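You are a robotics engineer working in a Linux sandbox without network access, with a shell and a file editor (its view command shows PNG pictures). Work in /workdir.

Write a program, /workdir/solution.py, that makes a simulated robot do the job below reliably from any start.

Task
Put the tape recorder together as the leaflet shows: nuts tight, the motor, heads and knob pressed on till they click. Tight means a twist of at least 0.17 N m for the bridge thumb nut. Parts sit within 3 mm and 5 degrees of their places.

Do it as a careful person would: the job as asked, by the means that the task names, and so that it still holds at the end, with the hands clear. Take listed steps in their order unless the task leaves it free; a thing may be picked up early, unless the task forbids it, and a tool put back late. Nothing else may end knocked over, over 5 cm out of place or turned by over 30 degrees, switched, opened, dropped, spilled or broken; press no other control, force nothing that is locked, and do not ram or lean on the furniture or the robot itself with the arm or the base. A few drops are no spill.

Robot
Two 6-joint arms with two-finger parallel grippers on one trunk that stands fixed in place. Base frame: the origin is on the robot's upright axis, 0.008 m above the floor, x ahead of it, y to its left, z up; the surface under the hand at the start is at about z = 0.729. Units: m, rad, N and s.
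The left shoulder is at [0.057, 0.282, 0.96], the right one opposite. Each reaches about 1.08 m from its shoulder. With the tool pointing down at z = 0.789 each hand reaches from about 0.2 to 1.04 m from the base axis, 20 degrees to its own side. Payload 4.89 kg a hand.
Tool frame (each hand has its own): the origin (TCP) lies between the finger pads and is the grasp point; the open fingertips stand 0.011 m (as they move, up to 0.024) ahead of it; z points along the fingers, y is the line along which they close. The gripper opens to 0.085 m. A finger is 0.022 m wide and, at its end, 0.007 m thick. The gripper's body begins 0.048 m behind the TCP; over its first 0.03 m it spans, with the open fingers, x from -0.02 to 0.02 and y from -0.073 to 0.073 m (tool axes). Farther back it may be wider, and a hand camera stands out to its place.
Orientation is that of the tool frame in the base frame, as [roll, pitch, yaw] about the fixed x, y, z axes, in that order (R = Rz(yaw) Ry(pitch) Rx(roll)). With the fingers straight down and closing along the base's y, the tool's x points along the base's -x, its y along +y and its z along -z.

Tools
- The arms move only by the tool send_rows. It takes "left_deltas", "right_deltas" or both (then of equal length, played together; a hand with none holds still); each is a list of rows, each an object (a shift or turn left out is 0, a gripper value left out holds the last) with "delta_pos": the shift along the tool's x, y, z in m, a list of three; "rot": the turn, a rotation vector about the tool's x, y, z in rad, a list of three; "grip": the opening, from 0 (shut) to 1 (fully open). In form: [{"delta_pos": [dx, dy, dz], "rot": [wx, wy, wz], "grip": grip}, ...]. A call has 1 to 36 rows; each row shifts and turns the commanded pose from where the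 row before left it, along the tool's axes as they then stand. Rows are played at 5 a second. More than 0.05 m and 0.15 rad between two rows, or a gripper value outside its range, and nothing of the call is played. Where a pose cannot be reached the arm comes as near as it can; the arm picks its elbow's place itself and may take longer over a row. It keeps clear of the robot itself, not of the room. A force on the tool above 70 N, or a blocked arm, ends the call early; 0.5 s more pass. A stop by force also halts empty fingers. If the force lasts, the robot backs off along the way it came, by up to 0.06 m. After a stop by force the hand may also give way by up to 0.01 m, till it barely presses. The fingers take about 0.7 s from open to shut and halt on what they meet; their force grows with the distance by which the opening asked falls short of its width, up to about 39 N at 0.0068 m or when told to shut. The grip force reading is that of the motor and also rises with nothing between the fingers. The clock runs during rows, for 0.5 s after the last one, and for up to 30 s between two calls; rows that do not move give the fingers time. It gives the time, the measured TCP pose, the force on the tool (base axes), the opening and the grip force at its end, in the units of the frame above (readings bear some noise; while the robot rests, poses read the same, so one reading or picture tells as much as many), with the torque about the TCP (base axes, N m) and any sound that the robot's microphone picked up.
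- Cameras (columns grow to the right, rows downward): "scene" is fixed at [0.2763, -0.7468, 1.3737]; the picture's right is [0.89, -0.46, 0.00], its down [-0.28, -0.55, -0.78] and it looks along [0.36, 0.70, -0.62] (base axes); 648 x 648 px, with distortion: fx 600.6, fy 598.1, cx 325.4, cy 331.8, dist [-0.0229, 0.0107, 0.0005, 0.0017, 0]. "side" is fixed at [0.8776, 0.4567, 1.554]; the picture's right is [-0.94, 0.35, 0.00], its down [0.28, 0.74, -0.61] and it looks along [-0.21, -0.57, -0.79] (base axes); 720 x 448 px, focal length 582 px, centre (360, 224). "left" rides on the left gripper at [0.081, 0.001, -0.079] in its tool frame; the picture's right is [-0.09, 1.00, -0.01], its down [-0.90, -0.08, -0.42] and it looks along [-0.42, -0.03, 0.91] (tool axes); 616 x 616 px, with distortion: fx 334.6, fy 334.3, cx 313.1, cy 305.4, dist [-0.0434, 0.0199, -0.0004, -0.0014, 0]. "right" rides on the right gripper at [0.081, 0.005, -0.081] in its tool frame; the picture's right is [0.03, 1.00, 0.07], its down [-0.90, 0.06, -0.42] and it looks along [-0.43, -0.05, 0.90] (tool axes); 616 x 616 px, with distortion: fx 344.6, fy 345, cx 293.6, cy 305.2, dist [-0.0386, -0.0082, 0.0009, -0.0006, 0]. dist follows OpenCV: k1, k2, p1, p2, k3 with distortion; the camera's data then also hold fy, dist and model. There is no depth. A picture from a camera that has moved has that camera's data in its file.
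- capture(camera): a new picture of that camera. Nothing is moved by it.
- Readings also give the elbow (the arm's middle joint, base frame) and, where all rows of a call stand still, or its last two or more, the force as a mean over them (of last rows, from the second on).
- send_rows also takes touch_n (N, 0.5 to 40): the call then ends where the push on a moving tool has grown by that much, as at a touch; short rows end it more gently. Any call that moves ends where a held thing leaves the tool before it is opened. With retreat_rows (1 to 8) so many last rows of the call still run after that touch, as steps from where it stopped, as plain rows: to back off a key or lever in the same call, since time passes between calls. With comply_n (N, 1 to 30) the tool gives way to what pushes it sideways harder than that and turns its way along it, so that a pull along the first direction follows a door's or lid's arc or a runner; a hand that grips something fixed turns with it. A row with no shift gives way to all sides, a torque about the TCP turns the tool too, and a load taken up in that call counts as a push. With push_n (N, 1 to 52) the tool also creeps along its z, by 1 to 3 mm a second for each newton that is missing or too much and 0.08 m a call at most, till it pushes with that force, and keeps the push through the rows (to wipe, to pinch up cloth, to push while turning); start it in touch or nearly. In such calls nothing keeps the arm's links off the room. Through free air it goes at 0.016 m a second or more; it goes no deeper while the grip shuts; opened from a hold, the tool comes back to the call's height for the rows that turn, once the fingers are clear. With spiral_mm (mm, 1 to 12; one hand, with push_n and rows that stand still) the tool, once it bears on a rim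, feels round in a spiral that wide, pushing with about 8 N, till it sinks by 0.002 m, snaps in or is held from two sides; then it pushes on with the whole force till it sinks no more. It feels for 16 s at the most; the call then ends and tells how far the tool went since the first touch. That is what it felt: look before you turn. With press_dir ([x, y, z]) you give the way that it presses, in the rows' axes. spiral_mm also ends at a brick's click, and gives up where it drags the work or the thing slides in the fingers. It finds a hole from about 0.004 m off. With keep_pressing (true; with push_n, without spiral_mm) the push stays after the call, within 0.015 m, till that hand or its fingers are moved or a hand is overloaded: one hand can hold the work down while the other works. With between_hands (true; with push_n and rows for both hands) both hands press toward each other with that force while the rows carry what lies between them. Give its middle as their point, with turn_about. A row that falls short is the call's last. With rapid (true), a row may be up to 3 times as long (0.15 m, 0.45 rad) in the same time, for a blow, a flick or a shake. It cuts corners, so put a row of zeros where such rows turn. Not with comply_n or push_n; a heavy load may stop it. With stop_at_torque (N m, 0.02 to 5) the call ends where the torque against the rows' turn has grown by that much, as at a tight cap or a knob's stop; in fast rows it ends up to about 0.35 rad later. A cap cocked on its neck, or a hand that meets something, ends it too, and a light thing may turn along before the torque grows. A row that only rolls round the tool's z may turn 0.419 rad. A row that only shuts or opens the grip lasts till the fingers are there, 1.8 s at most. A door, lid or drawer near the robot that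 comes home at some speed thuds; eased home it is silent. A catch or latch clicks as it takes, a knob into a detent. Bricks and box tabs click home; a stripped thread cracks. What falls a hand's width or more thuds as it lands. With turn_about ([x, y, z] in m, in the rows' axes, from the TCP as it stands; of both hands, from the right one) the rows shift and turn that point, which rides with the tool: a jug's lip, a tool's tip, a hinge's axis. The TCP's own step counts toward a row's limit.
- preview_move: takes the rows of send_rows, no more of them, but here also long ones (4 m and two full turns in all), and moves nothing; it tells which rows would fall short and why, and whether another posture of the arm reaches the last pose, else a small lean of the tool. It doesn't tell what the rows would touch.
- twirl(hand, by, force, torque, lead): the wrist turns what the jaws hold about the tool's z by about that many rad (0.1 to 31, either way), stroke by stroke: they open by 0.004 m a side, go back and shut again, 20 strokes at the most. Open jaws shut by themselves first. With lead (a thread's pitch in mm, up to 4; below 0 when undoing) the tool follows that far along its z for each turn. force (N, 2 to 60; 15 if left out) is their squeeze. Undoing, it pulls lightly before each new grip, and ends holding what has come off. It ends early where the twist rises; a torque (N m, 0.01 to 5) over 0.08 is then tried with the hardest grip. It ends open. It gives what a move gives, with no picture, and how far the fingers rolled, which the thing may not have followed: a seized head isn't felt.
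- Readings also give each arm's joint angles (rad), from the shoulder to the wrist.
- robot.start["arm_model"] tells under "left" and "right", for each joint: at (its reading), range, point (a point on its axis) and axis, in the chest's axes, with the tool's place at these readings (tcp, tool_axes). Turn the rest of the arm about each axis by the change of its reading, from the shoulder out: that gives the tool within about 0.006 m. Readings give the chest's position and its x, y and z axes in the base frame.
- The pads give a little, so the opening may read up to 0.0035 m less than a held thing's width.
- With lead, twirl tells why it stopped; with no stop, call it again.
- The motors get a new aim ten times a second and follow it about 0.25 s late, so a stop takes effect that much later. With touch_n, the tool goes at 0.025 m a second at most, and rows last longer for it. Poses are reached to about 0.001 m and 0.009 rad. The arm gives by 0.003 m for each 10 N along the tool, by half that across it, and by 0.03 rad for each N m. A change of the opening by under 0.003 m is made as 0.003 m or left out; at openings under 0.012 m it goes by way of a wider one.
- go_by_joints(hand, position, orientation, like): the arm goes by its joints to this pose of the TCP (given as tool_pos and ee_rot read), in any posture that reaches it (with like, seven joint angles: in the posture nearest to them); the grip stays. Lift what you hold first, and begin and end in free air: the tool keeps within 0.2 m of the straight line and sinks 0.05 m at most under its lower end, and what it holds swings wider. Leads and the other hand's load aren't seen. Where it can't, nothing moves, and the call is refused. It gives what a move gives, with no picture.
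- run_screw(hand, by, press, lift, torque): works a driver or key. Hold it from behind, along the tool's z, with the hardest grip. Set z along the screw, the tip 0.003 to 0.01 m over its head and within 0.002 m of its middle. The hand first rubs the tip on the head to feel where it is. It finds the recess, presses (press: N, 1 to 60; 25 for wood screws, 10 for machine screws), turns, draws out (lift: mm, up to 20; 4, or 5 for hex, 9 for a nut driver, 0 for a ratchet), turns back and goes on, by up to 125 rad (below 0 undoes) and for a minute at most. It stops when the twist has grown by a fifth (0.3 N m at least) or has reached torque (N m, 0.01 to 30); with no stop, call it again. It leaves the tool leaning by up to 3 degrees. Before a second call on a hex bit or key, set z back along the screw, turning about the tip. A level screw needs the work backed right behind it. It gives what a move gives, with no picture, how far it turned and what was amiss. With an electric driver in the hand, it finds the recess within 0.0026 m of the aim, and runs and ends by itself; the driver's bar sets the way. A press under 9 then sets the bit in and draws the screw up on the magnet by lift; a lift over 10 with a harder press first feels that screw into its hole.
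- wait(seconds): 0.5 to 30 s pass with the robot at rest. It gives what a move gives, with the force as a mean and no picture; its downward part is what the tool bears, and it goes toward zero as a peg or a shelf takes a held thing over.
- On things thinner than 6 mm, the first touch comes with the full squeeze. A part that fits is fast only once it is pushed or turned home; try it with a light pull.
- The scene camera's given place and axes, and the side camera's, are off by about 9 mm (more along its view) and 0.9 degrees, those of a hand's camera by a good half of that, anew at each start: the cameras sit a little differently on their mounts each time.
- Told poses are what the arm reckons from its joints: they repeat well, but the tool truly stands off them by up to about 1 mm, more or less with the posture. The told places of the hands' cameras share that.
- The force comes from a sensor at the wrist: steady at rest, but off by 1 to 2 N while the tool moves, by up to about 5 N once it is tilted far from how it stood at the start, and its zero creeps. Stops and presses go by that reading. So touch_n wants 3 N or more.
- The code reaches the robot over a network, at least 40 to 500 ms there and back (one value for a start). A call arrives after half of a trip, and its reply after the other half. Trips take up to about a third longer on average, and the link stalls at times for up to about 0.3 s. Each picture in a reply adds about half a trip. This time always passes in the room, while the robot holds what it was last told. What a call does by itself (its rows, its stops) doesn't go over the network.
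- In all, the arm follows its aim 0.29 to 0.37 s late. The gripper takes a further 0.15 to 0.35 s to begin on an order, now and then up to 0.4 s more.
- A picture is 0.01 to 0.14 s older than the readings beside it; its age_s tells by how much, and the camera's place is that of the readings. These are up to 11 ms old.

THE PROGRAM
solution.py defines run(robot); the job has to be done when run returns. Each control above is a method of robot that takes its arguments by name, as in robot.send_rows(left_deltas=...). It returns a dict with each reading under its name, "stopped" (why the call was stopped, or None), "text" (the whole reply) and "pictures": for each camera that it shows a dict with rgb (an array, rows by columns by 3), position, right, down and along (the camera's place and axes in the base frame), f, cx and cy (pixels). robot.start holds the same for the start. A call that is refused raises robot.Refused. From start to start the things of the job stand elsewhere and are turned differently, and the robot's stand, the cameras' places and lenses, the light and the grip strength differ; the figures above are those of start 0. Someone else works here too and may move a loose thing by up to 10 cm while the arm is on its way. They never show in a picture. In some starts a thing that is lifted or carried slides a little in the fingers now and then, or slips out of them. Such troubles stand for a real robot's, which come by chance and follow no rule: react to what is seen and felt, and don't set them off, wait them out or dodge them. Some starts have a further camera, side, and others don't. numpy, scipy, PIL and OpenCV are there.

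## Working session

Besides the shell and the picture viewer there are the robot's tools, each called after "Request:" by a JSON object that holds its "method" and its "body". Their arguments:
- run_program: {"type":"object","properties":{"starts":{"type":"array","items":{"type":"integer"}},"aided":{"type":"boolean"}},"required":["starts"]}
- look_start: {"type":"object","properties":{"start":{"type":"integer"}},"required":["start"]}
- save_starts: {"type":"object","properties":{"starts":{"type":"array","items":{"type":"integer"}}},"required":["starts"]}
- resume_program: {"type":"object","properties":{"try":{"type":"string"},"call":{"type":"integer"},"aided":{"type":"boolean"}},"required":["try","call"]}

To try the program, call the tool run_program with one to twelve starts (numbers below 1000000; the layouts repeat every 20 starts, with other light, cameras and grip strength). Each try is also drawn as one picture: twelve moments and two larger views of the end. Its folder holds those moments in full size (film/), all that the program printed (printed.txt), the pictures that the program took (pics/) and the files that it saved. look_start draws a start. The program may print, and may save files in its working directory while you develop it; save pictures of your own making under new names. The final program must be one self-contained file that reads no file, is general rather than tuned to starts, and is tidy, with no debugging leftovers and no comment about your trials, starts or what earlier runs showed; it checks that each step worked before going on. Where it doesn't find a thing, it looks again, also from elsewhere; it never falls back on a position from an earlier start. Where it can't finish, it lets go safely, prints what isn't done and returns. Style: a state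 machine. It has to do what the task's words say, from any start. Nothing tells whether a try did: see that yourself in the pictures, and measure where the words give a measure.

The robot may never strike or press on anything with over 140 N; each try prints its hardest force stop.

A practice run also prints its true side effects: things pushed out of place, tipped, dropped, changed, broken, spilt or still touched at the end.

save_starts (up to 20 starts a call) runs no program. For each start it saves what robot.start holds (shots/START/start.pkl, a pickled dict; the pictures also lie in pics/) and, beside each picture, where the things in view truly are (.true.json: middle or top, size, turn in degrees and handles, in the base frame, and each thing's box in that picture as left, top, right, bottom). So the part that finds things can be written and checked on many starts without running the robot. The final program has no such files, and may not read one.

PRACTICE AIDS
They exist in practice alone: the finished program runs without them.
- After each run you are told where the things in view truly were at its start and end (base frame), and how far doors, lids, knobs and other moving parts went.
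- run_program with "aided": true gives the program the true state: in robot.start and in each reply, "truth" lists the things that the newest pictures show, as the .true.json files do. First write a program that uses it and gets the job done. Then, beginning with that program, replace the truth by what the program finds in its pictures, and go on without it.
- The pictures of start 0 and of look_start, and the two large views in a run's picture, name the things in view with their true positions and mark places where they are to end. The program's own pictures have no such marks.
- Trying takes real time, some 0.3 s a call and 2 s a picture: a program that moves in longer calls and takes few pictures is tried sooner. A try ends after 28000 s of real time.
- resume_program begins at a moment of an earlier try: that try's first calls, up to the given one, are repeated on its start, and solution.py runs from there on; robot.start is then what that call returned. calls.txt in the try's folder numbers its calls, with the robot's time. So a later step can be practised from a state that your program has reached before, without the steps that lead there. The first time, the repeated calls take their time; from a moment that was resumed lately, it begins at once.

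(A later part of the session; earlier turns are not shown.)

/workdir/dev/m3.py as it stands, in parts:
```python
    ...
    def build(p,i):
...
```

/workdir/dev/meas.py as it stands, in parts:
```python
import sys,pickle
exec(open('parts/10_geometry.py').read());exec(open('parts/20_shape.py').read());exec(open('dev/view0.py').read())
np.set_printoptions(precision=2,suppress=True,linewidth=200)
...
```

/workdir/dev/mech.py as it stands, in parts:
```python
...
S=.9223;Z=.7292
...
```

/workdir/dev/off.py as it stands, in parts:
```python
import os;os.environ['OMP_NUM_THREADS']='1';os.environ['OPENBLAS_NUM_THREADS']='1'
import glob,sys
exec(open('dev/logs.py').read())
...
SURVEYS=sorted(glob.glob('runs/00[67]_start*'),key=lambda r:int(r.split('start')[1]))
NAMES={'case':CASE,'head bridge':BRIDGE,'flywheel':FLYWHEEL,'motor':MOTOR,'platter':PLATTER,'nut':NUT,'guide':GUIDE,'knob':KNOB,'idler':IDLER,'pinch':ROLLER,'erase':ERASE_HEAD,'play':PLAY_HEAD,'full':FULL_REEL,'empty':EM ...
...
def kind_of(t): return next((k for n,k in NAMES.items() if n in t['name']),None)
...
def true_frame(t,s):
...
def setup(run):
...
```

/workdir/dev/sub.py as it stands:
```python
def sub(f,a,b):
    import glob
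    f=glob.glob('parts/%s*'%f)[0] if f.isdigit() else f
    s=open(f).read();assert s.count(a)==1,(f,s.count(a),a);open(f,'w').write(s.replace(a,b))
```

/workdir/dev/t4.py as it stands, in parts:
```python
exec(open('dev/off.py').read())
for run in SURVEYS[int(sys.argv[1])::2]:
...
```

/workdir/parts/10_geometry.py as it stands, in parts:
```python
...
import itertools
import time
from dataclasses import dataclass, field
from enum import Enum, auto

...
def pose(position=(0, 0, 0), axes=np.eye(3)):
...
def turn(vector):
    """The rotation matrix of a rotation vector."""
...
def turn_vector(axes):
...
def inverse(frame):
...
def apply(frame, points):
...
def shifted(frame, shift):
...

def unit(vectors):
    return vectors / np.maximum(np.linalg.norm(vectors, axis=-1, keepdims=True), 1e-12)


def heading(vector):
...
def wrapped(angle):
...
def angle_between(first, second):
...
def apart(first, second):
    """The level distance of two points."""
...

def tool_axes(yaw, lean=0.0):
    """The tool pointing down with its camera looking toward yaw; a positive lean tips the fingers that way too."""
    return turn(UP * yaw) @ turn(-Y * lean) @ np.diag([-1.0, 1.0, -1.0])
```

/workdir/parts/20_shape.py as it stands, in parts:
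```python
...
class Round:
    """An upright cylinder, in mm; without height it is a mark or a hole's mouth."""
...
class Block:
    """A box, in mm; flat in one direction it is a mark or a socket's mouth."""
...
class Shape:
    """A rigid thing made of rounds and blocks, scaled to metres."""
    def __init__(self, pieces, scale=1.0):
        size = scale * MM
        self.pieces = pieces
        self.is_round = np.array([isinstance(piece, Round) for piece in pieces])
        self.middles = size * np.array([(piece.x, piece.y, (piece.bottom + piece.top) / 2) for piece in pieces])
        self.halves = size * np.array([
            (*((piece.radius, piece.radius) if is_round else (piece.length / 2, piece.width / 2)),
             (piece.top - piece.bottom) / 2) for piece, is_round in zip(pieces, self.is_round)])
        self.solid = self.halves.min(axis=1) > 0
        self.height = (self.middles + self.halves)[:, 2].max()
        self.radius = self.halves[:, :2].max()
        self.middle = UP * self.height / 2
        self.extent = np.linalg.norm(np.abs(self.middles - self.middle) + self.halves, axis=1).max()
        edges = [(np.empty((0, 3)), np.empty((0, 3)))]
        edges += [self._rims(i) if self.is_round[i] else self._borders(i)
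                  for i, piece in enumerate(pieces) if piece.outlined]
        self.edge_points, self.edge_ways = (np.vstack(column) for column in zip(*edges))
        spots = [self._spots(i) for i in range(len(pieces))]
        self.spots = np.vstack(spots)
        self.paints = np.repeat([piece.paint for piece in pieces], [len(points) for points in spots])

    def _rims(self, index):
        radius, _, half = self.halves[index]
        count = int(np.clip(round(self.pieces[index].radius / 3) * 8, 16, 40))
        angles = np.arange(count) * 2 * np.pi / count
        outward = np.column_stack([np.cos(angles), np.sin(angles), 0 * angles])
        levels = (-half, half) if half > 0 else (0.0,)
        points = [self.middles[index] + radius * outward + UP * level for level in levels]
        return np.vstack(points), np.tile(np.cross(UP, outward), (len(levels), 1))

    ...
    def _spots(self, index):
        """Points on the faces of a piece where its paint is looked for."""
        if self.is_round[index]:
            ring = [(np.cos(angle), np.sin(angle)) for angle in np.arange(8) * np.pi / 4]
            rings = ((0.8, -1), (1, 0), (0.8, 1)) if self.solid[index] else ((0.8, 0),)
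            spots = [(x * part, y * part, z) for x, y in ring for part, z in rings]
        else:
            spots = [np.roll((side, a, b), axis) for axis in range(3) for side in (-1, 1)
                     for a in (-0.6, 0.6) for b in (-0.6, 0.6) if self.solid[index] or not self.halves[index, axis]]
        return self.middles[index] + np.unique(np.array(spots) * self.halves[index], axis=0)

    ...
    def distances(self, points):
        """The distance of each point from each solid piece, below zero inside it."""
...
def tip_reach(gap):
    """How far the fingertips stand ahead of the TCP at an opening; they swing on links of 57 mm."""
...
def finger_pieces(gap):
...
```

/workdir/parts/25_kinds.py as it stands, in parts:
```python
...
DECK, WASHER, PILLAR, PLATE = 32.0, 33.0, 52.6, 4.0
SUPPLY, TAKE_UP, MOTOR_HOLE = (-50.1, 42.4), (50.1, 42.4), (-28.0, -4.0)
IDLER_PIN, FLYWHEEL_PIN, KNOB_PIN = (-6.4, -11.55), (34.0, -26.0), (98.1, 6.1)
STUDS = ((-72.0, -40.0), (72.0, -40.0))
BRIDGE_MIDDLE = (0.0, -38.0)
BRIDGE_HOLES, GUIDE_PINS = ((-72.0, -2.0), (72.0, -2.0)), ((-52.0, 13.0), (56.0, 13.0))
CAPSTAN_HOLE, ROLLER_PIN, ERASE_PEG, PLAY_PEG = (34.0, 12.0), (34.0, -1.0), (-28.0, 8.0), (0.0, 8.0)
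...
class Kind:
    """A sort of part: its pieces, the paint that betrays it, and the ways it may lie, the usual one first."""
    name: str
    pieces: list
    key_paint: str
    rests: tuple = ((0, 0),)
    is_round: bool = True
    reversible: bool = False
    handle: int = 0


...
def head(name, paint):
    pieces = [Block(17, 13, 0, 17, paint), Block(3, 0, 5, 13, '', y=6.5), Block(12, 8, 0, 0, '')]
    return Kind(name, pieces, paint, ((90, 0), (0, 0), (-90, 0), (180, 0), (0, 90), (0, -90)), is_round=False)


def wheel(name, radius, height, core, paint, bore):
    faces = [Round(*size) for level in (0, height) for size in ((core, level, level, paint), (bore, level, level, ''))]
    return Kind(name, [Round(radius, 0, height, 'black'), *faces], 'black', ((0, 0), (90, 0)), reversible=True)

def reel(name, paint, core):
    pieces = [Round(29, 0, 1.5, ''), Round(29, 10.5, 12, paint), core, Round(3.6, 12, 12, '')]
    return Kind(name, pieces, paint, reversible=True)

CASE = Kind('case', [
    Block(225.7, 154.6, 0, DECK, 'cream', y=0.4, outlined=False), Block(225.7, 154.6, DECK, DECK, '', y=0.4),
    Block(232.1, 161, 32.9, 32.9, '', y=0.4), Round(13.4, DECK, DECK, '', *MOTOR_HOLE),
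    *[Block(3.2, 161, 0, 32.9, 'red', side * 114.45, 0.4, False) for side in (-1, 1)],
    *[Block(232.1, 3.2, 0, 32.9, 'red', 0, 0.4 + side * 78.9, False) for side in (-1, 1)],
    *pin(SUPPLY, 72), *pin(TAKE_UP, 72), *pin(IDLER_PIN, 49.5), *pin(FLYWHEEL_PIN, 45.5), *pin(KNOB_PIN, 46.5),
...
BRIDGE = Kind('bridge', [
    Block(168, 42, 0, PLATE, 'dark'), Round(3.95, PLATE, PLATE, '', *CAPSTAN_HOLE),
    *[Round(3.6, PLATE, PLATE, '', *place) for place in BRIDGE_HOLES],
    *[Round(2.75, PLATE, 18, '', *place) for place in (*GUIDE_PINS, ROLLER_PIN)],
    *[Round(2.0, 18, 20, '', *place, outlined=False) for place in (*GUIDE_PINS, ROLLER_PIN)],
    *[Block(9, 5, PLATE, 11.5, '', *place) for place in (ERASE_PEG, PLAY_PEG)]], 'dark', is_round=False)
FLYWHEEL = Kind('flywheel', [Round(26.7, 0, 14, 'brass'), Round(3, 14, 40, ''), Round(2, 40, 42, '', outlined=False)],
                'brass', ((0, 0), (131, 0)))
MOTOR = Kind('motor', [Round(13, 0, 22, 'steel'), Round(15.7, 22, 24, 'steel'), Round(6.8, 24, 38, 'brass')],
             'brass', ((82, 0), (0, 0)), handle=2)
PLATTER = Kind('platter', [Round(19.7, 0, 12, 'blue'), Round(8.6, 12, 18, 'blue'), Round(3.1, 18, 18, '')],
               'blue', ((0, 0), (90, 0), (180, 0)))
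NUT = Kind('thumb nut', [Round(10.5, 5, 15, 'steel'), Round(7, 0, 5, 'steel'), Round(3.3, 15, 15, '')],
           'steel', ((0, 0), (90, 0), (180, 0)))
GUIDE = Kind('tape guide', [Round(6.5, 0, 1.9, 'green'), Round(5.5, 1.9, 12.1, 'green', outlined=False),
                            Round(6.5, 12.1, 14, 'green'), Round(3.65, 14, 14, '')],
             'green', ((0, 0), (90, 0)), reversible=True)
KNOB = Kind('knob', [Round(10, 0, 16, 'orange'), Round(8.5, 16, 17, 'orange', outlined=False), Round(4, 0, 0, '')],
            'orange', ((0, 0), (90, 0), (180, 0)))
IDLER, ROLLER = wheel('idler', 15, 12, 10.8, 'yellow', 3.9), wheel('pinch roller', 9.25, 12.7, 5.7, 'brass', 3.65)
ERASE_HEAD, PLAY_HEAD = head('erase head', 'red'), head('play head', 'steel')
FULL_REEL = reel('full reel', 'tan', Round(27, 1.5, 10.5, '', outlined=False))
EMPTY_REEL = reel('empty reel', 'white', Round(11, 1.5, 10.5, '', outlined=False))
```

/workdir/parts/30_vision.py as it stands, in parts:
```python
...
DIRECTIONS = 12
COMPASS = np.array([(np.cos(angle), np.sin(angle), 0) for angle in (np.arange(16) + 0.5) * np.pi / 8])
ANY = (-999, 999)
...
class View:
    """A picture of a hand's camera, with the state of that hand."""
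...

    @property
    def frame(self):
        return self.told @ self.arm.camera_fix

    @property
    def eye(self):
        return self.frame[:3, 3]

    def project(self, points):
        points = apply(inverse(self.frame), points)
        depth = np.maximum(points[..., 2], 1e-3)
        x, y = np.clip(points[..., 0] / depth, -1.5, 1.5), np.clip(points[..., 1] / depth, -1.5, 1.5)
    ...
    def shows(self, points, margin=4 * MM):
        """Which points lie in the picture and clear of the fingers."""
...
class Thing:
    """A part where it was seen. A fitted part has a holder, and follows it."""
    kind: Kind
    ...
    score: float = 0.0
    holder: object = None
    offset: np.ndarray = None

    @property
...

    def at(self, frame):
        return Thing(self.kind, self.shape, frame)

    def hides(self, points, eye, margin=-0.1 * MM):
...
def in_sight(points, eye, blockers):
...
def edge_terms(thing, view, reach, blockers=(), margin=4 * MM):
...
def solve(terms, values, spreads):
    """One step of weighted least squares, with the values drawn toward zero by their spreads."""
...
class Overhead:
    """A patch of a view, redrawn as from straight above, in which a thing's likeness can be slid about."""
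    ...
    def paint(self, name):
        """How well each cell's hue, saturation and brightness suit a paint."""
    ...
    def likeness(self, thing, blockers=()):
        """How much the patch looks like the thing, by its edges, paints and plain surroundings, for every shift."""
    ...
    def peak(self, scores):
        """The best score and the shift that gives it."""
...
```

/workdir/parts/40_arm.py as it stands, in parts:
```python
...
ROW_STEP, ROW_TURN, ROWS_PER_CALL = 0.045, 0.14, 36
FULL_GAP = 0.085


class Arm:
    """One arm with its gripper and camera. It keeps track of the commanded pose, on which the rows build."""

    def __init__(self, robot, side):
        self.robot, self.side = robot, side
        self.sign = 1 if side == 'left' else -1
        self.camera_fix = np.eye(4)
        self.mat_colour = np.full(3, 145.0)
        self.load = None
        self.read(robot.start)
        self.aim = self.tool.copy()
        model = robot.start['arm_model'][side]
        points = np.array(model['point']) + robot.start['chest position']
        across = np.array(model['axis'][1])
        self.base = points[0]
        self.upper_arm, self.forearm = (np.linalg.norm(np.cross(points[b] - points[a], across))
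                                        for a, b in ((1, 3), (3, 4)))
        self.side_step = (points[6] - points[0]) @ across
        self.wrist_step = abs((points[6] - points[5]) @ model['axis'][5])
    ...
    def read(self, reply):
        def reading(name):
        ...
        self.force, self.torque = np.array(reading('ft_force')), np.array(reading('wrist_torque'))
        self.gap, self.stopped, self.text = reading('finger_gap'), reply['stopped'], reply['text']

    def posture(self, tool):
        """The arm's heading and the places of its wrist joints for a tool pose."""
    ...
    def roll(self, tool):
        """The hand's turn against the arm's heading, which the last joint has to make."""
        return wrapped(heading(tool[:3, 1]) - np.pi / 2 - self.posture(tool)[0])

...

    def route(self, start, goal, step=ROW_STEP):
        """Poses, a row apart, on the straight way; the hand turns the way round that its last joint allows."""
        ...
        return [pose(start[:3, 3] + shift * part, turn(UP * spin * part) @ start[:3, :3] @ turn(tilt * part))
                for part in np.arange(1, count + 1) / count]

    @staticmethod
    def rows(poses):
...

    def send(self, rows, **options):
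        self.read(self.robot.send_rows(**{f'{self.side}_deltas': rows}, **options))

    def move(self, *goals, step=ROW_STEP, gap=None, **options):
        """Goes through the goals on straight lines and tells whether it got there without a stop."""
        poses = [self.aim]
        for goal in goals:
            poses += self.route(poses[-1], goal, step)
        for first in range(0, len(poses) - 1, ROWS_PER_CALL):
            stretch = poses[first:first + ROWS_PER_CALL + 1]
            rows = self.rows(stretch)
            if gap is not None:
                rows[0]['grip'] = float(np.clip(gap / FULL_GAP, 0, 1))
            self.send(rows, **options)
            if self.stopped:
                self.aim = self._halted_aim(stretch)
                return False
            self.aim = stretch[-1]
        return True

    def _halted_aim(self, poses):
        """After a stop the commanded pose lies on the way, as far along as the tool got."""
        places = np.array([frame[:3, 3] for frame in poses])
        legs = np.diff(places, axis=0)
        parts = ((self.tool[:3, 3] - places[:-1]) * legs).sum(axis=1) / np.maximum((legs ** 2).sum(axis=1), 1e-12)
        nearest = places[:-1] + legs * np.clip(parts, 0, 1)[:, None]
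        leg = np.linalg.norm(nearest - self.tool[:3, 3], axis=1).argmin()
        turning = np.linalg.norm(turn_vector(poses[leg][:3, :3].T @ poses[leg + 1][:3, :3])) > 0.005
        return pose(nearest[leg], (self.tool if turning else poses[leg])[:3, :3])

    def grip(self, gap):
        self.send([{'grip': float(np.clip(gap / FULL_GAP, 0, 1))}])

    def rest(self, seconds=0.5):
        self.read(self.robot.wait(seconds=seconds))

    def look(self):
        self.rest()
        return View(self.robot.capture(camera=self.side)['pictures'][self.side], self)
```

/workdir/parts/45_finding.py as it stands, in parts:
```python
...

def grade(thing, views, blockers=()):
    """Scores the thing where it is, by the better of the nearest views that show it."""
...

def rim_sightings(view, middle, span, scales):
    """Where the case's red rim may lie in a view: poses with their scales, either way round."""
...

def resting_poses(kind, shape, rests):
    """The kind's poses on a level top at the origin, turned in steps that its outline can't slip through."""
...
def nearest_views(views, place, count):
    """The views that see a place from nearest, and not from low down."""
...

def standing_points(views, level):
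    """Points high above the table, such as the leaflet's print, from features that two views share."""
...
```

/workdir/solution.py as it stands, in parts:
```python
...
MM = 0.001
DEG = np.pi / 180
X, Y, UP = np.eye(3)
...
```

```bash
cd /workdir && cp -r parts parts_old && python - <<'E'
exec(open('dev/sub.py').read())
sub('10','import time\nfrom dataclasses import dataclass, field\n','from collections import Counter\nfrom dataclasses import dataclass\n')
sub('10','''def unit(vectors):''','''def spun(frame, angle):
    """The frame turned about the upright through its origin."""
    return pose(frame[:3, 3], turn(UP * angle) @ frame[:3, :3])


def unit(vectors):''')
sub('10','''def tool_axes(''','''def full_circle(count):
    return np.arange(count) * 2 * np.pi / count


def tool_yaw(tool):
    return wrapped(heading(tool[:3, 1]) - np.pi / 2)


def tool_axes(''')
sub('20','angles = np.arange(count) * 2 * np.pi / count','angles = full_circle(count)')
sub('20','np.arange(8) * np.pi / 4]','full_circle(8)]')
s=open('parts/20_shape.py').read().rstrip('\n')
open('parts/20_shape.py','w').write(s+'''


@functools.lru_cache
def hand_shape(gap):
    """The gripper at an opening, with its camera's bracket and its flange."""
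    return Shape([*finger_pieces(gap), Block(160, 60, -125, -80, '', x=19), Round(46, -190, -85, '')])
''')
sub('25','''    """A sort of part: its pieces, the paint that betrays it, and the ways it may lie, the usual one first."""
    name: str
    pieces: list
    key_paint: str
    rests: tuple = ((0, 0),)
    is_round: bool = True
    reversible: bool = False
    handle: int = 0
''','''    """A sort of part."""
    name: str
    pieces: list  # the first is the one to grip
    key_paint: str
    rests: tuple = (0,)  # the tilts about its x at which it may lie, the usual one first
    twins: tuple = ((0, 0, 0),)  # the turns after which only small marks tell it from itself
    is_round: bool = True
    tips: float = 2.0  # how high above its foot the fingertips grip it when it stands
    ledge: float = 0.0  # the height of a shoulder that the fingers can't pass
''')
sub('25','''    return Kind(name, pieces, paint, ((90, 0), (0, 0), (-90, 0), (180, 0), (0, 90), (0, -90)), is_round=False)''',
'''    twins = tuple(itertools.product((0, 180), (0, 90, 180, 270), (0,)))
    return Kind(name, pieces, paint, (90, 0), twins, is_round=False, tips=5)''')
sub('25','''*faces], 'black', ((0, 0), (90, 0)), reversible=True)''','''*faces], 'black', (0, 90), tips=4)''')
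sub('25','''pieces, paint, reversible=True)''','''pieces, paint, (0, 90), tips=0.6)''')
s=open('parts/25_kinds.py').read()
a=s.index("    *[Block(9, 5, PLATE");b=s.index("IDLER, ROLLER =")
s=s[:a]+'''    *[Block(9, 5, PLATE, 11.5, '', *place) for place in (ERASE_PEG, PLAY_PEG)]],
    'dark', twins=((0, 0, 0), (0, 0, 180)), is_round=False, tips=0.6)
FLYWHEEL = Kind('flywheel', [Round(26.7, 0, 14, 'brass'), Round(3, 14, 40, ''), Round(2, 40, 42, '', outlined=False)],
                'brass', (0, 131))
MOTOR = Kind('motor', [Round(6.8, 24, 38, 'brass'), Round(15.7, 22, 24, 'steel'), Round(13, 0, 22, 'steel')],
             'brass', (82, 0), tips=25, ledge=25)
PLATTER = Kind('platter', [Round(19.7, 0, 12, 'blue'), Round(8.6, 12, 18, 'blue'), *bore(3.1, 18)], 'blue', (0, 90, 180))
NUT = Kind('thumb nut', [Round(10.5, 5, 15, 'steel'), Round(7, 0, 5, 'steel'), *bore(3.3, 15)],
           'steel', (0, 90, 180), tips=6.5)
GUIDE = Kind('tape guide', [Round(6.5, 0, 1.9, 'green'), Round(5.5, 1.9, 12.1, 'green', outlined=False),
                            Round(6.5, 12.1, 14, 'green'), *bore(3.65, 14)], 'green', (0, 90), tips=6)
KNOB = Kind('knob', [Round(10, 0, 16, 'orange'), Round(8.5, 16, 17, 'orange', outlined=False), Round(4, 0, 0, '')],
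            'orange', (0, 90), ((0, 0, 0), (180, 0, 0)), tips=4)
'''+s[b:]
s=s.replace('''def wheel(name, radius, height, core, paint, bore):
    faces = [Round(*size) for level in (0, height) for size in ((core, level, level, paint), (bore, level, level, ''))]
''','''def bore(radius, height, paint=''):
    return [Round(radius, level, level, paint) for level in (0, height)]


def wheel(name, radius, height, core, paint, hole):
    faces = [*bore(core, height, paint), *bore(hole, height)]
''')
s+='''

class Fastening(Enum):
    NONE = auto()
    CLICK = auto()
    THREAD = auto()


@dataclass(eq=False)
class Step:
    """A part's seat on the case or on the bridge, and how high above it the part's foot meets the pin or hole."""
    kind: Kind
    holder: Kind
    place: tuple
    level: float
    entry: float
    fastening: Fastening = Fastening.NONE


LEAFLET = [
    Step(MOTOR, CASE, MOTOR_HOLE, 10, 22, Fastening.CLICK), Step(FLYWHEEL, CASE, FLYWHEEL_PIN, WASHER, 13),
    Step(IDLER, CASE, IDLER_PIN, WASHER, 17),
    Step(PLATTER, CASE, SUPPLY, WASHER, 39), Step(PLATTER, CASE, TAKE_UP, WASHER, 39),
    Step(BRIDGE, CASE, BRIDGE_MIDDLE, PILLAR, 23),
    *[Step(NUT, CASE, place, PILLAR + PLATE, 13, Fastening.THREAD) for place in STUDS],
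    Step(PLAY_HEAD, BRIDGE, PLAY_PEG, PLATE, 8, Fastening.CLICK),
    Step(ERASE_HEAD, BRIDGE, ERASE_PEG, PLATE, 8, Fastening.CLICK),
    *[Step(GUIDE, BRIDGE, place, PLATE, 16) for place in GUIDE_PINS], Step(ROLLER, BRIDGE, ROLLER_PIN, PLATE, 19),
    Step(EMPTY_REEL, CASE, TAKE_UP, 51, 21), Step(FULL_REEL, CASE, SUPPLY, 51, 21),
    Step(KNOB, CASE, KNOB_PIN, WASHER, 14, Fastening.CLICK)]
'''
open('parts/25_kinds.py','w').write(s)
sub('30','''    """A part where it was seen. A fitted part has a holder, and follows it."""''','''    """A part where it was seen."""''')
sub('30','''    holder: object = None
    offset: np.ndarray = None
''','')
sub('30','''    def at(self, frame):
        return Thing(self.kind, self.shape, frame)
''','''    @property
    def corners(self):
        return apply(self.frame, self.shape.edge_points)

    def at(self, frame):
        return Thing(self.kind, self.shape, frame)

    def turned(self, axes):
        """The thing turned in its own frame, about its middle."""
        return self.at(self.frame @ pose(self.shape.middle, axes) @ pose(-self.shape.middle))
''')
sub('30','(np.arange(16) + 0.5) * np.pi / 8]','full_circle(16) + np.pi / 16]')

s=open('parts/40_arm.py').read()
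s=s.replace('''FULL_GAP = 0.085

''','''FULL_GAP = 0.085
SQUEEZE = 0.009  # how far the opening asked falls short of a width for the full grip
STILL = {'delta_pos': [0, 0, 0]}


class Slipped(Exception):
    """The held part has left the fingers."""


class Blocked(Exception):
    """The hand did not get where it was sent."""


def grip_row(gap):
    return {'grip': float(np.clip(gap / FULL_GAP, 0, 1))}


def roll_rows(angle, count):
    return [{'rot': [0, 0, float(angle / count)]}] * count

''')
s=s.replace('''One arm with its gripper and camera. It keeps track of the commanded pose, on which the rows build.''','''One arm with its gripper and camera. Each move starts from the measured pose, which takes out earlier errors.''')
s=s.replace('''        self.load = None
        self.read(robot.start)
        self.aim = self.tool.copy()
''','''        self.held_gap, self.clicked = None, False
        self.read(robot.start)
''')
s=s.replace('''        self.gap, self.stopped, self.text = reading('finger_gap'), reply['stopped'], reply['text']
''','''        self.gap, self.stopped = reading('finger_gap'), reply['stopped'] or ''
        self.clicked |= any(sound in str(reply.get('heard')) for sound in ('snap', 'click'))
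        if self.held_gap and ('left the tool' in self.stopped or self.gap < self.held_gap - 0.005):
            self.held_gap = None
            raise Slipped
''')
s=s.replace("wrapped(heading(tool[:3, 1]) - np.pi / 2 - self.posture(tool)[0])","wrapped(tool_yaw(tool) - self.posture(tool)[0])")
s=s.replace("for part in np.arange(1, count + 1) / count]","for part in np.linspace(0, 1, count + 1)]")
s=s[:s.index('    @staticmethod')]+'''    def send(self, rows, **options):
        self.read(self.robot.send_rows(**{f'{self.side}_deltas': rows}, **options))

    def move(self, goal, step=ROW_STEP, gap=None, **options):
        """Goes to the goal on a straight line and tells whether it got there without a stop."""
        poses = self.route(self.tool, goal, step)
        steps = [inverse(before) @ after for before, after in zip(poses, poses[1:])]
        rows = [{'delta_pos': each[:3, 3].tolist(), 'rot': turn_vector(each[:3, :3]).tolist()} for each in steps]
        if gap is not None:
            rows[0].update(grip_row(gap))
        for first in range(0, len(rows), ROWS_PER_CALL):
            self.send(rows[first:first + ROWS_PER_CALL], **options)
            if self.stopped:
                return False
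        return True

    def lift(self, height, step=0.01, **options):
        return self.move(shifted(self.tool, UP * height), step, **options)

    def sink(self, level, force, step=0.003):
        """Goes straight down to a level, or till it touches; gives how far above the level it stands."""
        self.lift(level - self.tool[2, 3], step, touch_n=force)
        return self.tool[2, 3] - level

    def settle(self, goal):
        """Comes down to the goal anew till the play of the joints is taken out."""
        for _ in range(4):
            error = inverse(goal) @ self.tool
            if apart(goal[:3, 3], self.tool[:3, 3]) < 0.2 * MM and np.linalg.norm(turn_vector(error[:3, :3])) < 0.003:
                return
            self.move(shifted(goal, UP * 0.005))
            self.lift(-0.005)

    def grip(self, gap):
        self.send([grip_row(gap)])

    def let_go(self, play):
        self.held_gap = None
        self.grip(self.gap + play)

    def look(self):
        self.read(self.robot.wait(seconds=0.5))
        return View(self.robot.capture(camera=self.side)['pictures'][self.side], self)
'''
open('parts/40_arm.py','w').write('\n'+s)

s=open('parts/45_finding.py').read()
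a=s.index('def grade(');b=s.index('def rim_sightings')
s=s[:a]+'''def nearest_views(views, points, count, blockers=()):
    """The views that show most of the points, from nearest and not from low down."""
    middle, worth = points.mean(axis=0), {}
    for view in views:
        if angle_between(view.eye - middle, UP) < 66 * DEG:
            share = (view.shows(points) & in_sight(points + UP * 0.003, view.eye, blockers)).mean()
            if share > 0.3:
                worth[view] = share ** 2 / np.linalg.norm(view.eye - middle)
    return sorted(worth, key=worth.get, reverse=True)[:count]


def grade(thing, views, blockers=()):
    """Scores the thing where it is, by the better of the nearest views that show it."""
    scores = []
    for view in nearest_views(views, thing.corners[::3], 4, blockers):
        cell = np.clip(np.linalg.norm(view.eye - thing.middle) / 330, 0.6 * MM, 1.2 * MM)
        patch = Overhead(view, thing.middle, 1.2 * MM, thing.shape.extent + 0.015, cell)
        scores.append(patch.likeness(thing, blockers).max())
    thing.score = float(np.mean(sorted(scores)[-3:])) if scores else 0.0
    return thing


def evidence(thing, views, blockers=()):
    """Counts for the thing each of its edges that the views show, and against it each that they lack."""
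    return sum((edge_terms(thing, view, 3, blockers)[3] * EDGE_NOISE ** 2 - 0.25).sum() for view in views)


'''+s[b:]
a=s.index('def resting_poses(');b=s.index('def standing_points')
s=s[:a]+'''def resting_pose(shape, axes, place):
    """The pose of a shape so turned that lies with its middle over a place."""
    middle = axes @ shape.middle
    return pose(place - np.array([middle[0], middle[1], (shape.edge_points @ axes[2]).min()]), axes)


def sightings(patch, kind, shape, rests, level, blockers=()):
    """The likeliest few poses of a kind in a patch, on a top at that level."""
    if cv2.blur(patch.paint(kind.key_paint) * (1 - patch.plain) * patch.shown, (7, 7)).max() < 0.15:
        return []
    found = []
    for rest in rests:
        yaws = full_circle(91 if kind is BRIDGE else 1 if kind.is_round and rest % 180 == 0 else 24)
        frames = [resting_pose(shape, turn(UP * yaw) @ turn(X * rest * DEG), (*patch.middle[:2], level)) for yaw in yaws]
        stack = np.array([patch.likeness(Thing(kind, shape, frame), blockers) for frame in frames])
        scores = stack.max(axis=0)
        for _ in range(2):
            score, shift = patch.peak(scores)
            row, column = np.unravel_index(scores.argmax(), scores.shape)
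            if score > 0.08:
                found.append(Thing(kind, shape, shifted(frames[stack[:, row, column].argmax()], shift), score))
            cv2.circle(scores, (int(column), int(row)), int(0.015 / patch.cell), 0, -1)
    return found


def thin_out(things, count):
    """The best of the things, each well away from the better ones or lying another way."""
    kept = []
    for thing in sorted(things, key=lambda thing: -thing.score):
        if all(apart(thing.middle, other.middle) > 0.01 or angle_between(thing.frame[:3, 2], other.frame[:3, 2]) > 0.5
               for other in kept):
            kept.append(thing)
    return kept[:count]


def refine(thing, views, blockers, tilting):
    """Fits and grades a sighting, and settles which way round it lies."""
    views = nearest_views(views, thing.corners[::3], 5, blockers)
    twins = [thing.turned(Rotation.from_euler('xyz', angles, degrees=True).as_matrix()) for angles in thing.kind.twins]
    if thing.kind is BRIDGE:
        twins = [fit(twin.at(shifted(twin.frame, UP * lift)), views, (5, 5, 10, 10, 10, 8), blockers, (9, 8, 6, 4, 3, 2, 2))
                 for twin in twins for lift in (0, 0.008)]
    else:
        twins = [fit(twin, views, (3, 3, 1, tilting, tilting, 8), blockers, (3, 2, 2)) for twin in twins]
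    return grade(max(twins, key=lambda twin: evidence(twin, views, blockers)), views, blockers)


def locate(thing, views, blockers):
    """The thing as close views show it near its supposed place, whichever way it lies."""
    found = [thing]
    for view in views if thing.kind is not BRIDGE else ():
        patch = Overhead(view, thing.middle, 0.012, thing.shape.extent + 0.02, 0.7 * MM)
        found += sightings(patch, thing.kind, thing.shape, thing.kind.rests, thing.corners[:, 2].min(), blockers)
    likely = thin_out([grade(each, views, blockers) for each in thin_out(found[1:], 8) + found[:1]], 4)
    likely = [refine(each, views, blockers, 4) for each in likely]
    least = 0.75 * max(each.score for each in likely)
    return max((each for each in likely if each.score >= least), key=lambda each: evidence(each, views, blockers))


'''+s[b:]
s+='''

def leaning_boards(points, level):
    """Points that fill the boards which lean back on stands, such as the leaflet, from points on their faces."""
    chance, filled, step = np.random.default_rng(0), [np.empty((0, 3))], 0.012
    while len(points) >= 18:
        trios = points[chance.integers(len(points), size=(600, 3))]
        normals = unit(np.cross(trios[:, 1] - trios[:, 0], trios[:, 2] - trios[:, 0]))
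        leaning = (np.abs(np.abs(normals[:, 2]) - 0.5) < 0.2) & (normals[:, 0] * normals[:, 2] < -0.2)
        on_planes = (np.abs(((points - trios[:, :1]) * normals[:, None]).sum(axis=2)) < 0.007) & leaning[:, None]
        face = points[on_planes[on_planes.sum(axis=1).argmax()]]
        if len(face) < 18:
            break
        middle = face.mean(axis=0)
        normal = np.linalg.svd(face - middle)[2][2]
        along = unit(np.cross(UP, normal))
        slope = np.cross(normal, along)
        lanes = np.unique(np.rint((face - middle) @ along / step)[:, None] + np.arange(-3, 4)) * step
        foot = middle - slope * (middle[2] - level) / slope[2] + np.outer(lanes, along)
        filled += [foot + slope * (1, 1, part) * rise for part in (1, 0.6, 0.3) for rise in np.arange(0, 0.33, step)]
        points = points[np.abs((points - middle) @ normal) > 0.02]
    return np.vstack(filled)
'''
open('parts/45_finding.py','w').write(s)
E
cat > parts/50_bench.py <<'E'


# --------------------------------------------------------------------------------------------------------- the bench

WORK_MIDDLE = np.array([0.72, 0.0, 0.735])  # where the first look is aimed
MAP_CELL, MAP_SPAN = 0.005, 0.7
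LEAST_SCORE = 0.18


def distance_from(cells):
    return cv2.distanceTransform((~cells).astype(np.uint8), cv2.DIST_L2, 5) * MAP_CELL


class Bench:
    """What is known of the work place: the case, the loose and the fitted parts, the mat and what else stands about."""

    def __init__(self):
        self.level, self.scale = WORK_MIDDLE[2], 1.0
        self.assembly, self.loose, self.decoys = [], [], []
        self.boards = np.empty((0, 3))
        steps = np.arange(-round(MAP_SPAN / MAP_CELL), round(MAP_SPAN / MAP_CELL) + 1) * MAP_CELL
        self.map_points = WORK_MIDDLE * (1, 1, 0) + steps[:, None, None] * X + steps[:, None] * Y
        self.bare = np.zeros(self.map_points.shape[:2], bool)
        self.mat = self.bare.copy()

    @property
    def case(self):
        return self.assembly[0]

    @property
    def things(self):
        return self.assembly + self.loose

    def shape(self, kind):
        return Shape(kind.pieces, self.scale)

    def holder(self, step):
        return next(thing for thing in self.assembly if thing.kind is step.holder)

    def seat(self, step):
        return self.holder(step).frame @ pose(np.array([*step.place, step.level]) * self.scale * MM)

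    def move_case(self, frame):
        change = frame @ inverse(self.case.frame)
        for thing in self.assembly:
            thing.frame = change @ thing.frame

    def cell(self, place):
        return tuple(np.clip(np.rint((place - self.map_points[0, 0])[:2] / MAP_CELL).astype(int), 0, len(self.bare) - 1))

    def around(self, place, radius):
        return np.linalg.norm((self.map_points - place)[..., :2], axis=2) < radius

    def footprints(self, things, margin=0.0):
        covered = np.zeros(self.bare.shape, np.uint8)
        for thing in things:
            cells = (thing.corners - self.map_points[0, 0])[:, 1::-1] / MAP_CELL
            cv2.fillConvexPoly(covered, cv2.convexHull(np.rint(cells).astype(np.int32)), 1)
        return distance_from(covered > 0) <= margin

    def chart(self, views):
        """Maps the bare stretches of the table, the mat that the case stands on, and the leaflet."""
        points = self.map_points + UP * self.level
        self.bare = self.footprints([self.case], 0.02)
        for view in views:
            colours = cv2.GaussianBlur(view.image / view.arm.mat_colour.astype(np.float32), (0, 0), 1.5)
            _, saturation, brightness = cv2.split(cv2.cvtColor(colours, cv2.COLOR_RGB2HSV))
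            slope = np.hypot(*np.gradient(np.log(brightness + 0.15)))
            plain = (saturation < 0.09) & (brightness > 0.45) & (brightness < 1.45) & (slope < FAINT)
            _, labels, sizes, _ = cv2.connectedComponentsWithStats(cv2.erode(plain.astype(np.uint8), np.ones((3, 3))))
            wide = ((sizes[:, cv2.CC_STAT_AREA] > 5000)[labels] & (labels > 0)).astype(np.uint8)
            steep = unit(view.eye - points)[..., 2] > 0.5
            self.bare |= steep & (cv2.remap(wide, view.project(points).astype(np.float32), None, cv2.INTER_NEAREST) > 0)
        open_ground = cv2.morphologyEx(self.bare.astype(np.uint8), cv2.MORPH_OPEN, np.ones((7, 7)))
        labels = cv2.connectedComponents(open_ground, connectivity=4)[1]
        outline = cv2.minAreaRect(cv2.findNonZero((labels == labels[self.cell(self.case.middle)]).astype(np.uint8)))
        self.mat = cv2.fillConvexPoly(0 * open_ground, np.rint(cv2.boxPoints(outline)).astype(np.int32), 1) > 0
        self.boards = leaning_boards(standing_points(views, self.level), self.level)

    def search(self, kinds, views, region, level, every_rest):
        """Candidates for the kinds in a region of the map, on a top at that level."""
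        shapes, seen = {kind: self.shape(kind) for kind in kinds}, {kind: [] for kind in kinds}
        for stride, group in ((1, [kind for kind in shapes if kind is not BRIDGE]), (2, set(shapes) & {BRIDGE})):
            size = 0.11 * stride
            for tile in np.unique(np.rint(self.map_points[region] / size), axis=0) if group else ():
                place = tile * size + UP * (level + 0.01)
                for view in nearest_views(views, place + COMPASS * size / 2.5, 3):
                    patch = Overhead(view, place, size / 2 + 0.005, 0.05 * stride, (0.8 + 0.2 * stride) * MM, stride)
                    for kind in group:
                        seen[kind] += sightings(patch, kind, shapes[kind], kind.rests[:None if every_rest else 1], level)
        found = []
        for things in seen.values():
            things = [thing for thing in thin_out(things, 40) if region[self.cell(thing.middle)] and self.is_new(thing)]
            likely = thin_out([grade(thing, views, self.assembly) for thing in things[:12]], 5)
            found += [refine(thing, views, self.assembly, 1) for thing in likely]
        return sorted(found, key=lambda thing: -thing.score)

    def take_stock(self, wanted, views, region, level, every_rest):
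        """Looks for the wanted kinds, one of each entry, and adds what it finds to the loose parts."""
        wanted = list(wanted)
        for thing in self.search(wanted, views, region, level, every_rest):
            if thing.score > LEAST_SCORE and thing.kind in wanted and self.is_new(thing):
                wanted.remove(thing.kind)
                self.loose.append(thing)
                self.bare |= self.footprints([thing], 0.006 if thing.kind is BRIDGE else 0.011)

    def is_new(self, thing):
        """Whether no known thing fills the place that this one needs, and no close look has ruled it out."""
        for other in self.things:
            small, large = sorted((thing, other), key=lambda each: each.shape.extent)
            depths = large.shape.distances(apply(inverse(large.frame) @ small.frame, small.shape.spots)).min(axis=1)
            if (depths < -0.8 * MM).mean() > 0.2 or np.linalg.norm(thing.middle - other.middle) < 0.009:
                return False
        return not any(decoy.kind is thing.kind and apart(decoy.middle, thing.middle) < 0.005 for decoy in self.decoys)

    def roomy_spots(self, part):
        """Places on the bare mat, well apart, where the part can be set down."""
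        others = self.footprints([thing for thing in self.things if thing is not part])
        room = np.minimum(distance_from(others | ~self.bare | ~self.mat), 0.055)
        merit = np.where(room > part.shape.extent + 0.008, room, -1.0) if part.kind is not BRIDGE else room
        merit = merit - 0.04 * np.linalg.norm(self.map_points - (0.6, 0, 0), axis=2)
        spots = []
        while len(spots) < 8 and merit.max() > -0.5:
            spots.append(self.map_points[np.unravel_index(merit.argmax(), merit.shape)] + UP * self.level)
            merit[self.around(spots[-1], 0.07)] = -1
        return spots
E
cat > parts/60_planning.py <<'E'


# ---------------------------------------------------------------------------------------------------------- planning

HALF_PAD = 0.011
WRIST_RADIUS = 0.065
PICK_PLAY, PUT_PLAY = 0.012, 0.007  # how much wider than a part the fingers open
UPRIGHT = 28 * DEG
SET_DOWN_COST = 3.0


class Room:
    """The things around the hand as points, and what it costs to stand among them."""

    def __init__(self, bench, without=None):
        self.level = bench.level
        points = [bench.boards]
        for thing in bench.things:
            if thing is not without:
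                shape = thing.shape
                points += [thing.corners, apply(thing.frame, shape.spots)]
                if thing.kind in (CASE, BRIDGE):
                    grid = np.array([(x, y, 1) for x in np.linspace(-1, 1, 17) for y in np.linspace(-1, 1, 11)])
                    points.append(apply(thing.frame, shape.middles[0] + grid * shape.halves[0]))
        self.points = np.vstack(points)
        before_mat = bench.mat.any(axis=0) & ~np.maximum.accumulate(bench.mat, axis=0)
        unknown = ~bench.bare & ~before_mat
        beside_mat = bench.map_points[::3, ::3][(unknown & (distance_from(bench.mat) > 0.06))[::3, ::3]]
        self.clutter = UP * bench.level + np.vstack([bench.map_points[unknown & bench.mat] + UP * 0.008,
                                                     beside_mat + UP * 0.04, beside_mat + UP * 0.09])

    def clearance(self, arm, tool, gap):
        """How near the hand and wrist come to known things; all but the fingers keep a margin besides."""
        hand, wrist = hand_shape(gap), np.array(arm.posture(tool)[1:])
        points = self.points[self.points[:, 2] > apply(tool, hand.edge_points)[:, 2].min() - 0.3 * MM]
        local = apply(inverse(tool), points)
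        local = local[(np.abs(local - (0.02, 0, -0.085)) < (0.1, 0.1, 0.13)).all(axis=1)]
        margins = np.where(hand.halves[:, 1] > 0.01, 0.004, 0)
        return min((hand.distances(local) - margins).min(initial=0.02), wrist[:, 2].min() - self.level - WRIST_RADIUS,
                   np.linalg.norm(points[::3, None] - wrist, axis=2).min(initial=1) - WRIST_RADIUS)

    def crowding(self, arm, tool, gap):
        clearance = self.clearance(arm, tool, gap)
        if clearance < 0:
            return np.inf
        local = apply(inverse(tool), self.clutter)
        local = local[(np.abs(local[:, :2]) < 0.1).all(axis=1)]
        brushed = (hand_shape(gap).distances(local).min(axis=1) < 0.002).sum() \
            + (np.linalg.norm(self.clutter - arm.posture(tool)[2], axis=1) < WRIST_RADIUS).sum()
        return 3 * max(0.0, 1 - clearance / 0.006) ** 2 + 0.4 * np.sqrt(brushed)

    def easiest(self, arm, tools, gap, extra=None, limit=np.inf):
        """The cost and the index of the best of some tool poses, with an extra cost for each; None if none will do."""
        efforts = np.array([arm.effort(tool) for tool in tools]) + (0 if extra is None else extra)
        best = limit, None
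        for index in efforts.argsort():
            if efforts[index] >= best[0]:
                break
            cost = efforts[index] + self.crowding(arm, tools[index], gap)
            if cost < best[0]:
                best = cost, index
        return best if best[1] is not None else (np.inf, None)


@dataclass
class Grasp:
    """A way to hold a part: the tool in the part's frame, and the part's direction that is up when it is put down."""
    tool: np.ndarray
    width: float
    top: np.ndarray
    cost: float


@dataclass
class Plan:
    """One carry of a part: to its seat, or to a place on the mat from where that is easier."""
    cost: float
    arm: Arm = None
    grasp: Grasp = None
    pick: np.ndarray = None
    put: np.ndarray = None
    to_seat: bool = False


def grasp_at(shape, tip, axes, top, cost):
    width = 2 * (shape.halves[0, 0] if shape.is_round[0] else shape.halves[0] @ np.abs(np.rint(axes[:, 1])))
    return Grasp(pose(tip - axes[:, 2] * tip_reach(width), axes), width, top, cost)


def top_grasps(part):
    """Grasps from above for a part that stands upright."""
    yaws = full_circle(1 if part.kind.is_round else 2 if part.kind is BRIDGE else 4)
    leans, shifts = ((0,), (0, -12, 12, -24, 24)) if part.kind is BRIDGE else ((0, 15, -15, 30, -30), (0, -4, 4))
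    for yaw, lean, shift in itertools.product(yaws, leans, shifts):
        rise = HALF_PAD * np.sin(lean * DEG)
        tip = turn(UP * yaw) @ (rise + shift * MM, 0, abs(rise) + part.kind.tips * part.shape.size)
        cost = abs(lean) / 15 + 0.8 * abs(shift) / max(shifts) + 0.5 * abs(np.sin(yaw))
        if not (lean and shift):
            yield grasp_at(part.shape, tip, tool_axes(yaw, lean * DEG), UP, cost)


def side_grasps(part):
    """Grasps for a part that lies: slanting ones that stand it up by a quarter turn, and steep ones that only move it."""
    shape, up = part.shape, part.frame[2, :3]
    ledge = part.kind.ledge * shape.size
    if part.tilt > 150 * DEG:
        swing, goals = np.pi / 2, [turn(UP * yaw) @ X for yaw in full_circle(8 if part.kind.is_round else 4)]
    else:
        swing, goals = min(part.tilt, 100 * DEG), [UP]
    for goal in goals:
        across = unit(np.cross(up, goal))
        top = turn(across * swing) @ up
        ground = np.column_stack([np.cross(across, up), across, up])
        slants = [(yaw, lean, top) for low in np.array((41, 33, 25)) * DEG if swing - low < 60 * DEG
                  for yaw, lean in ((np.pi, low), (0, low - swing))]
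        steep = [(yaw, lean, up) for yaw in (0, np.pi) for lean in (0, 20 * DEG, -20 * DEG)]
        for yaw, lean, new_top in slants + steep:
            axes = ground @ tool_axes(yaw, lean)
            floors = (shape.edge_points @ up).min(), ledge or (shape.edge_points @ top).min()
            depths = [max(floor + MM + HALF_PAD * abs(axes[:, 0] @ way), (ledge + 0.007) * way[2] - 0.004)
                      for floor, way in zip(floors, (up, top))]
            tip = np.linalg.solve([up, top, across], [*depths, across @ shape.middle])
            yield grasp_at(shape, tip, axes, new_top, abs(lean) if new_top is up else abs(abs(lean) - swing / 2))


class Planner:
    """Chooses the arm, the grasp and the turn of the hand for a part's next carry."""

    def __init__(self, bench, arms, part, seat):
        self.arms, self.part, self.seat = arms, part, seat
        self.room, self.spots = Room(bench, part), bench.roomy_spots(part)
        self.seat_costs = {arm: min(self.reach(arm, seat, grasp, PUT_PLAY)[0] + grasp.cost for grasp in top_grasps(part))
                           for arm in arms}

    def reach(self, arm, frame, grasp, play, shunned=()):
        """The cost and the tool's pose for holding the part in a pose; a round part that stands offers many."""
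        spins = full_circle(36 if self.part.kind.is_round and frame[2, 2] > np.cos(UPRIGHT) else 1)
        tools = [frame @ pose(axes=turn(UP * spin)) @ grasp.tool for spin in spins]
        extra = [sum(2 for other in shunned if apart(tool[:3, 3], other[:3, 3]) < 0.008
                     and abs(tool[:3, 1] @ other[:3, 1]) > 0.8) for tool in tools]
        cost, index = self.room.easiest(arm, tools, grasp.width + play, extra)
        return cost, tools[index or 0]

    def onward(self, frame):
        """What the rest of the way to the seat would cost from a pose on the mat."""
        part = self.part.at(frame)
        if part.tilt < UPRIGHT:
            above = pose(part.middle + UP * 0.02, tool_axes(0))
            return min(arm.effort(above) + self.seat_costs[arm] for arm in self.arms)
        picks = [self.reach(arm, frame, grasp, PICK_PLAY)[0] + grasp.cost for arm in self.arms
                 for grasp in side_grasps(part) if grasp.top @ frame[2, :3] < 0.9]
        return min(picks) + round(part.tilt / (np.pi / 2)) * SET_DOWN_COST + min(self.seat_costs.values())

    def set_down(self, arm, grasp, limit=np.inf):
        """The cost and the tool's pose for setting the part down on the mat, with what it costs from there on."""
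        axes = Rotation.align_vectors([UP], [grasp.top])[0].as_matrix()
        least = round(angle_between(grasp.top, UP) / (np.pi / 2)) * SET_DOWN_COST + min(self.seat_costs.values())
        frames = [resting_pose(self.part.shape, turn(UP * yaw) @ axes, spot)
                  for spot in self.spots for yaw in full_circle(12)]
        efforts = [arm.effort(frame @ grasp.tool) + apart(frame[:3, 3], self.part.middle) for frame in frames]
        best = np.inf, None
        for index in np.argsort(efforts):
            if efforts[index] + least + 0.3 >= min(best[0], limit):
                break
            frame, tool = frames[index], frames[index] @ grasp.tool
            cost = efforts[index] + self.room.crowding(arm, tool, grasp.width + PICK_PLAY)
            free = self.part.shape.distances(apply(inverse(frame), self.room.points)).min() > 0.008
            if free and cost + least < min(best[0], limit):
                best = min(best, (cost + self.onward(frame), tool), key=lambda entry: entry[0])
        return best

    def plan(self, current_arm, shunned):
        """The cheapest plan; its cost is infinite if there is none. Picks like the shunned ones cost more."""
        upright, best, picks = self.part.tilt < UPRIGHT, Plan(np.inf), []
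        for grasp, arm in itertools.product(top_grasps(self.part) if upright else side_grasps(self.part), self.arms):
            cost = grasp.cost + 0.3 * (arm is not current_arm)
            if cost < best.cost:
                pick_cost, pick = self.reach(arm, self.part.frame, grasp, PICK_PLAY, shunned)
                picks.append(Plan(cost + pick_cost, arm, grasp, pick))
                put_cost, put = self.reach(arm, self.seat, grasp, PUT_PLAY) if upright else (np.inf, None)
                if cost + pick_cost + put_cost < best.cost:
                    best = Plan(cost + pick_cost + put_cost, arm, grasp, pick, put, True)
        for start in sorted(picks, key=lambda plan: plan.cost + (plan.grasp.top @ self.part.frame[2, :3]) * SET_DOWN_COST):
            if start.cost + SET_DOWN_COST < best.cost:
                cost, put = self.set_down(start.arm, start.grasp, best.cost - start.cost - SET_DOWN_COST)
                if start.cost + SET_DOWN_COST + cost < best.cost:
                    best = Plan(start.cost + SET_DOWN_COST + cost, start.arm, start.grasp, start.pick, put)
        return best
E
python - <<'E'
exec(open('dev/sub.py').read())
sub('20','''        size = scale * MM
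        self.pieces = pieces
''','''        self.size = size = scale * MM
        self.pieces = pieces
''')
sub('40','''    def route(''','''    def effort(self, tool):
        """What a pose costs the arm; it likes its own side, and keeps away from where the other hand waits."""
        strain = max(self.strain(tool), 2.0 - apart(self.posture(tool)[1], self.parking[:3, 3] * (1, -1, 1)) / 0.17)
        across = max(0.0, -self.sign * tool[1, 3])
        return np.inf if strain >= 1 else 2 * strain ** 2 + 0.05 * abs(self.roll(tool)) + across

    def route(''')
sub('40','''        self.camera_fix = np.eye(4)
''','''        self.parking = pose((0.4, self.sign * 0.45, 1.035), tool_axes(0))
        self.camera_fix = np.eye(4)
''')
sub('dev/off.py','import glob,sys','import glob,sys,time')
E
cat > dev/c4.py <<'E'
exec(open('dev/off.py').read())
out={}
for run in SURVEYS[int(sys.argv[1])::2]:
    arms,views,truth,case,sc=setup(run);z=case.frame[2,3];t0=time.time()
    b=Bench();b.level=z;b.scale=sc;b.assembly=[case];b.chart(views);t1=time.time()
    F=[];S=b.search
    def srch(*a): F.extend(S(*a));return F
    b.search=srch
    b.take_stock([s.kind for s in LEAFLET],views,distance_from(b.mat)<.035,z,False);del b.search
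    line=run[14:]+' '
    for k in list(NAMES.values())[1:]:
        c=[t for t in b.loose if t.kind is k];tr=[t for t in truth if kind_of(t) is k]
        good=[next((t for t in c if apart(u['centre'],t.middle)<.004),None) for u in tr] if tr else c[:1];miss=None in good or not good;good=[g for g in good if g];bad=[t for t in F if t.kind is k and all(apart(t.middle,g.middle)>.01 for g in good) and (t in b.loose or b.is_new(t))]
        flip=any(abs(wrapped(heading(g.frame[:3,0])-heading(true_frame(u,sc)[:3,0])))>.3 for g,u in zip(good,tr)) and not k.is_round
        line+='%s %s%s%s/%s|'%(k.name.split()[0][:3],','.join('%.0f'%(100*t.score) for t in good),'!!' if miss else '','F' if flip else '','%.0f'%(100*bad[0].score) if bad else '')
        if k is BRIDGE and good: line+='t%.0f:%d|'%(good[0].tilt/DEG,tr[0]['tilt'])
    print(line,'%.0f+%.0fs'%(t1-t0,time.time()-t1),len(b.boards),flush=True)
    pickle.dump((b.level,b.scale,b.bare,b.mat,b.boards,[(t.kind.name,t.frame) for t in b.things]),open('dev/bench%s.pkl'%run[14:],'wb'))
E
python dev/c4.py 0 & python dev/c4.py 1; wait
```

```text
0 bri 51/22|t1:0|fly 63/11|mot 24/19|pla 56,62/2|thu 68,68/|tap 50,54/13|kno 69/14|idl 63/|pin 61/9|era 68/13|pla 56/48|ful 57/12|emp 58/19| 2+40s 3276
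1 bri !!/19|fly 68/13|mot 39/14|pla 65,59/11|thu 64,63/21|tap 44,45/9|kno 68/10|idl 60/|pin 61/|era 67/|pla 53/30|ful 57/7|emp 63/15| 2+44s 3276
2 bri !!/17|fly 69/7|mot 47/19|pla 63,63/10|thu 61,70/24|tap 40,48/10|kno 63/17|idl 64/|pin 63/9|era 62/6|pla 52/45|ful 64/14|emp 62/15| 2+44s 6468
3 bri 50/15|t0:0|fly 47/10|mot 38/14|pla 66,70/9|thu 69,59/|tap 52,46/10|kno 73/10|idl 68/5|pin 63/|era 71/12|pla 60F/37|ful 50/13|emp 64/12| 2+45s 6132
5 bri 41/15|t4:4|fly 66/9|mot 25/20|pla 68,58/11|thu 68,65/|tap 42,47/7|kno 72/8|idl 57/|pin 64/4|era 64F/39|pla 58F/41|ful 69/12|emp 68/17| 1+42s 5628
7 bri !!/15|fly 68/14|mot 34/13|pla 61,66/15|thu 62,65/24|tap 43,46/1|kno 65/16|idl 66/|pin 66/9|era 59/10|pla 63/51|ful 57/14|emp 70/16| 2+43s 5628
8 bri 53/19|t0:0|fly 71/7|mot 31/15|pla 57,57/1|thu 58,55/32|tap 39,42/24|kno 65/10|idl 69/|pin 56/43|era 65/21|pla 47/45|ful 54/9|emp 46/19| 1+41s 4704
9 bri 42/15|t4:4|fly 69/4|mot 32/21|pla 59,55/4|thu 67,62/29|tap 45,45/|kno 64/8|idl 66/|pin 55/9|era 57/2|pla 62/38|ful 52/12|emp 64/16| 2+46s 7392
12 bri 50/16|t1:0|fly 67/6|mot 36/19|pla 66,66/9|thu 43,66/21|tap 46,44/7|kno 67/8|idl 72/|pin 52/4|era 55F/12|pla 54/25|ful 70/10|emp 70/17| 2+47s 6552
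14 bri 35/16|t3:0|fly 68/8|mot 41/14|pla 55,59/10|thu 56,69/24|tap 53,39/9|kno 63/11|idl 68/|pin 50/|era 52/11|pla 67/41|ful 61/13|emp 77/22| 2+43s 5544
16 bri 52/16|t5:6|fly 65/12|mot 29/19|pla 67,61/10|thu 64,67/27|tap 53,27/17|kno 67/16|idl 63/|pin 54/22|era 64/15|pla 59/45|ful 39/13|emp 43/14| 2+48s 6132
18 bri !!/18|fly 53/8|mot 21/14|pla 61,69/12|thu 52,58/25|tap 40,39/15|kno 41/14|idl 53/|pin 51/14|era 49F/10|pla 43/31|ful 53/11|emp 67/14| 2+45s 6300
```

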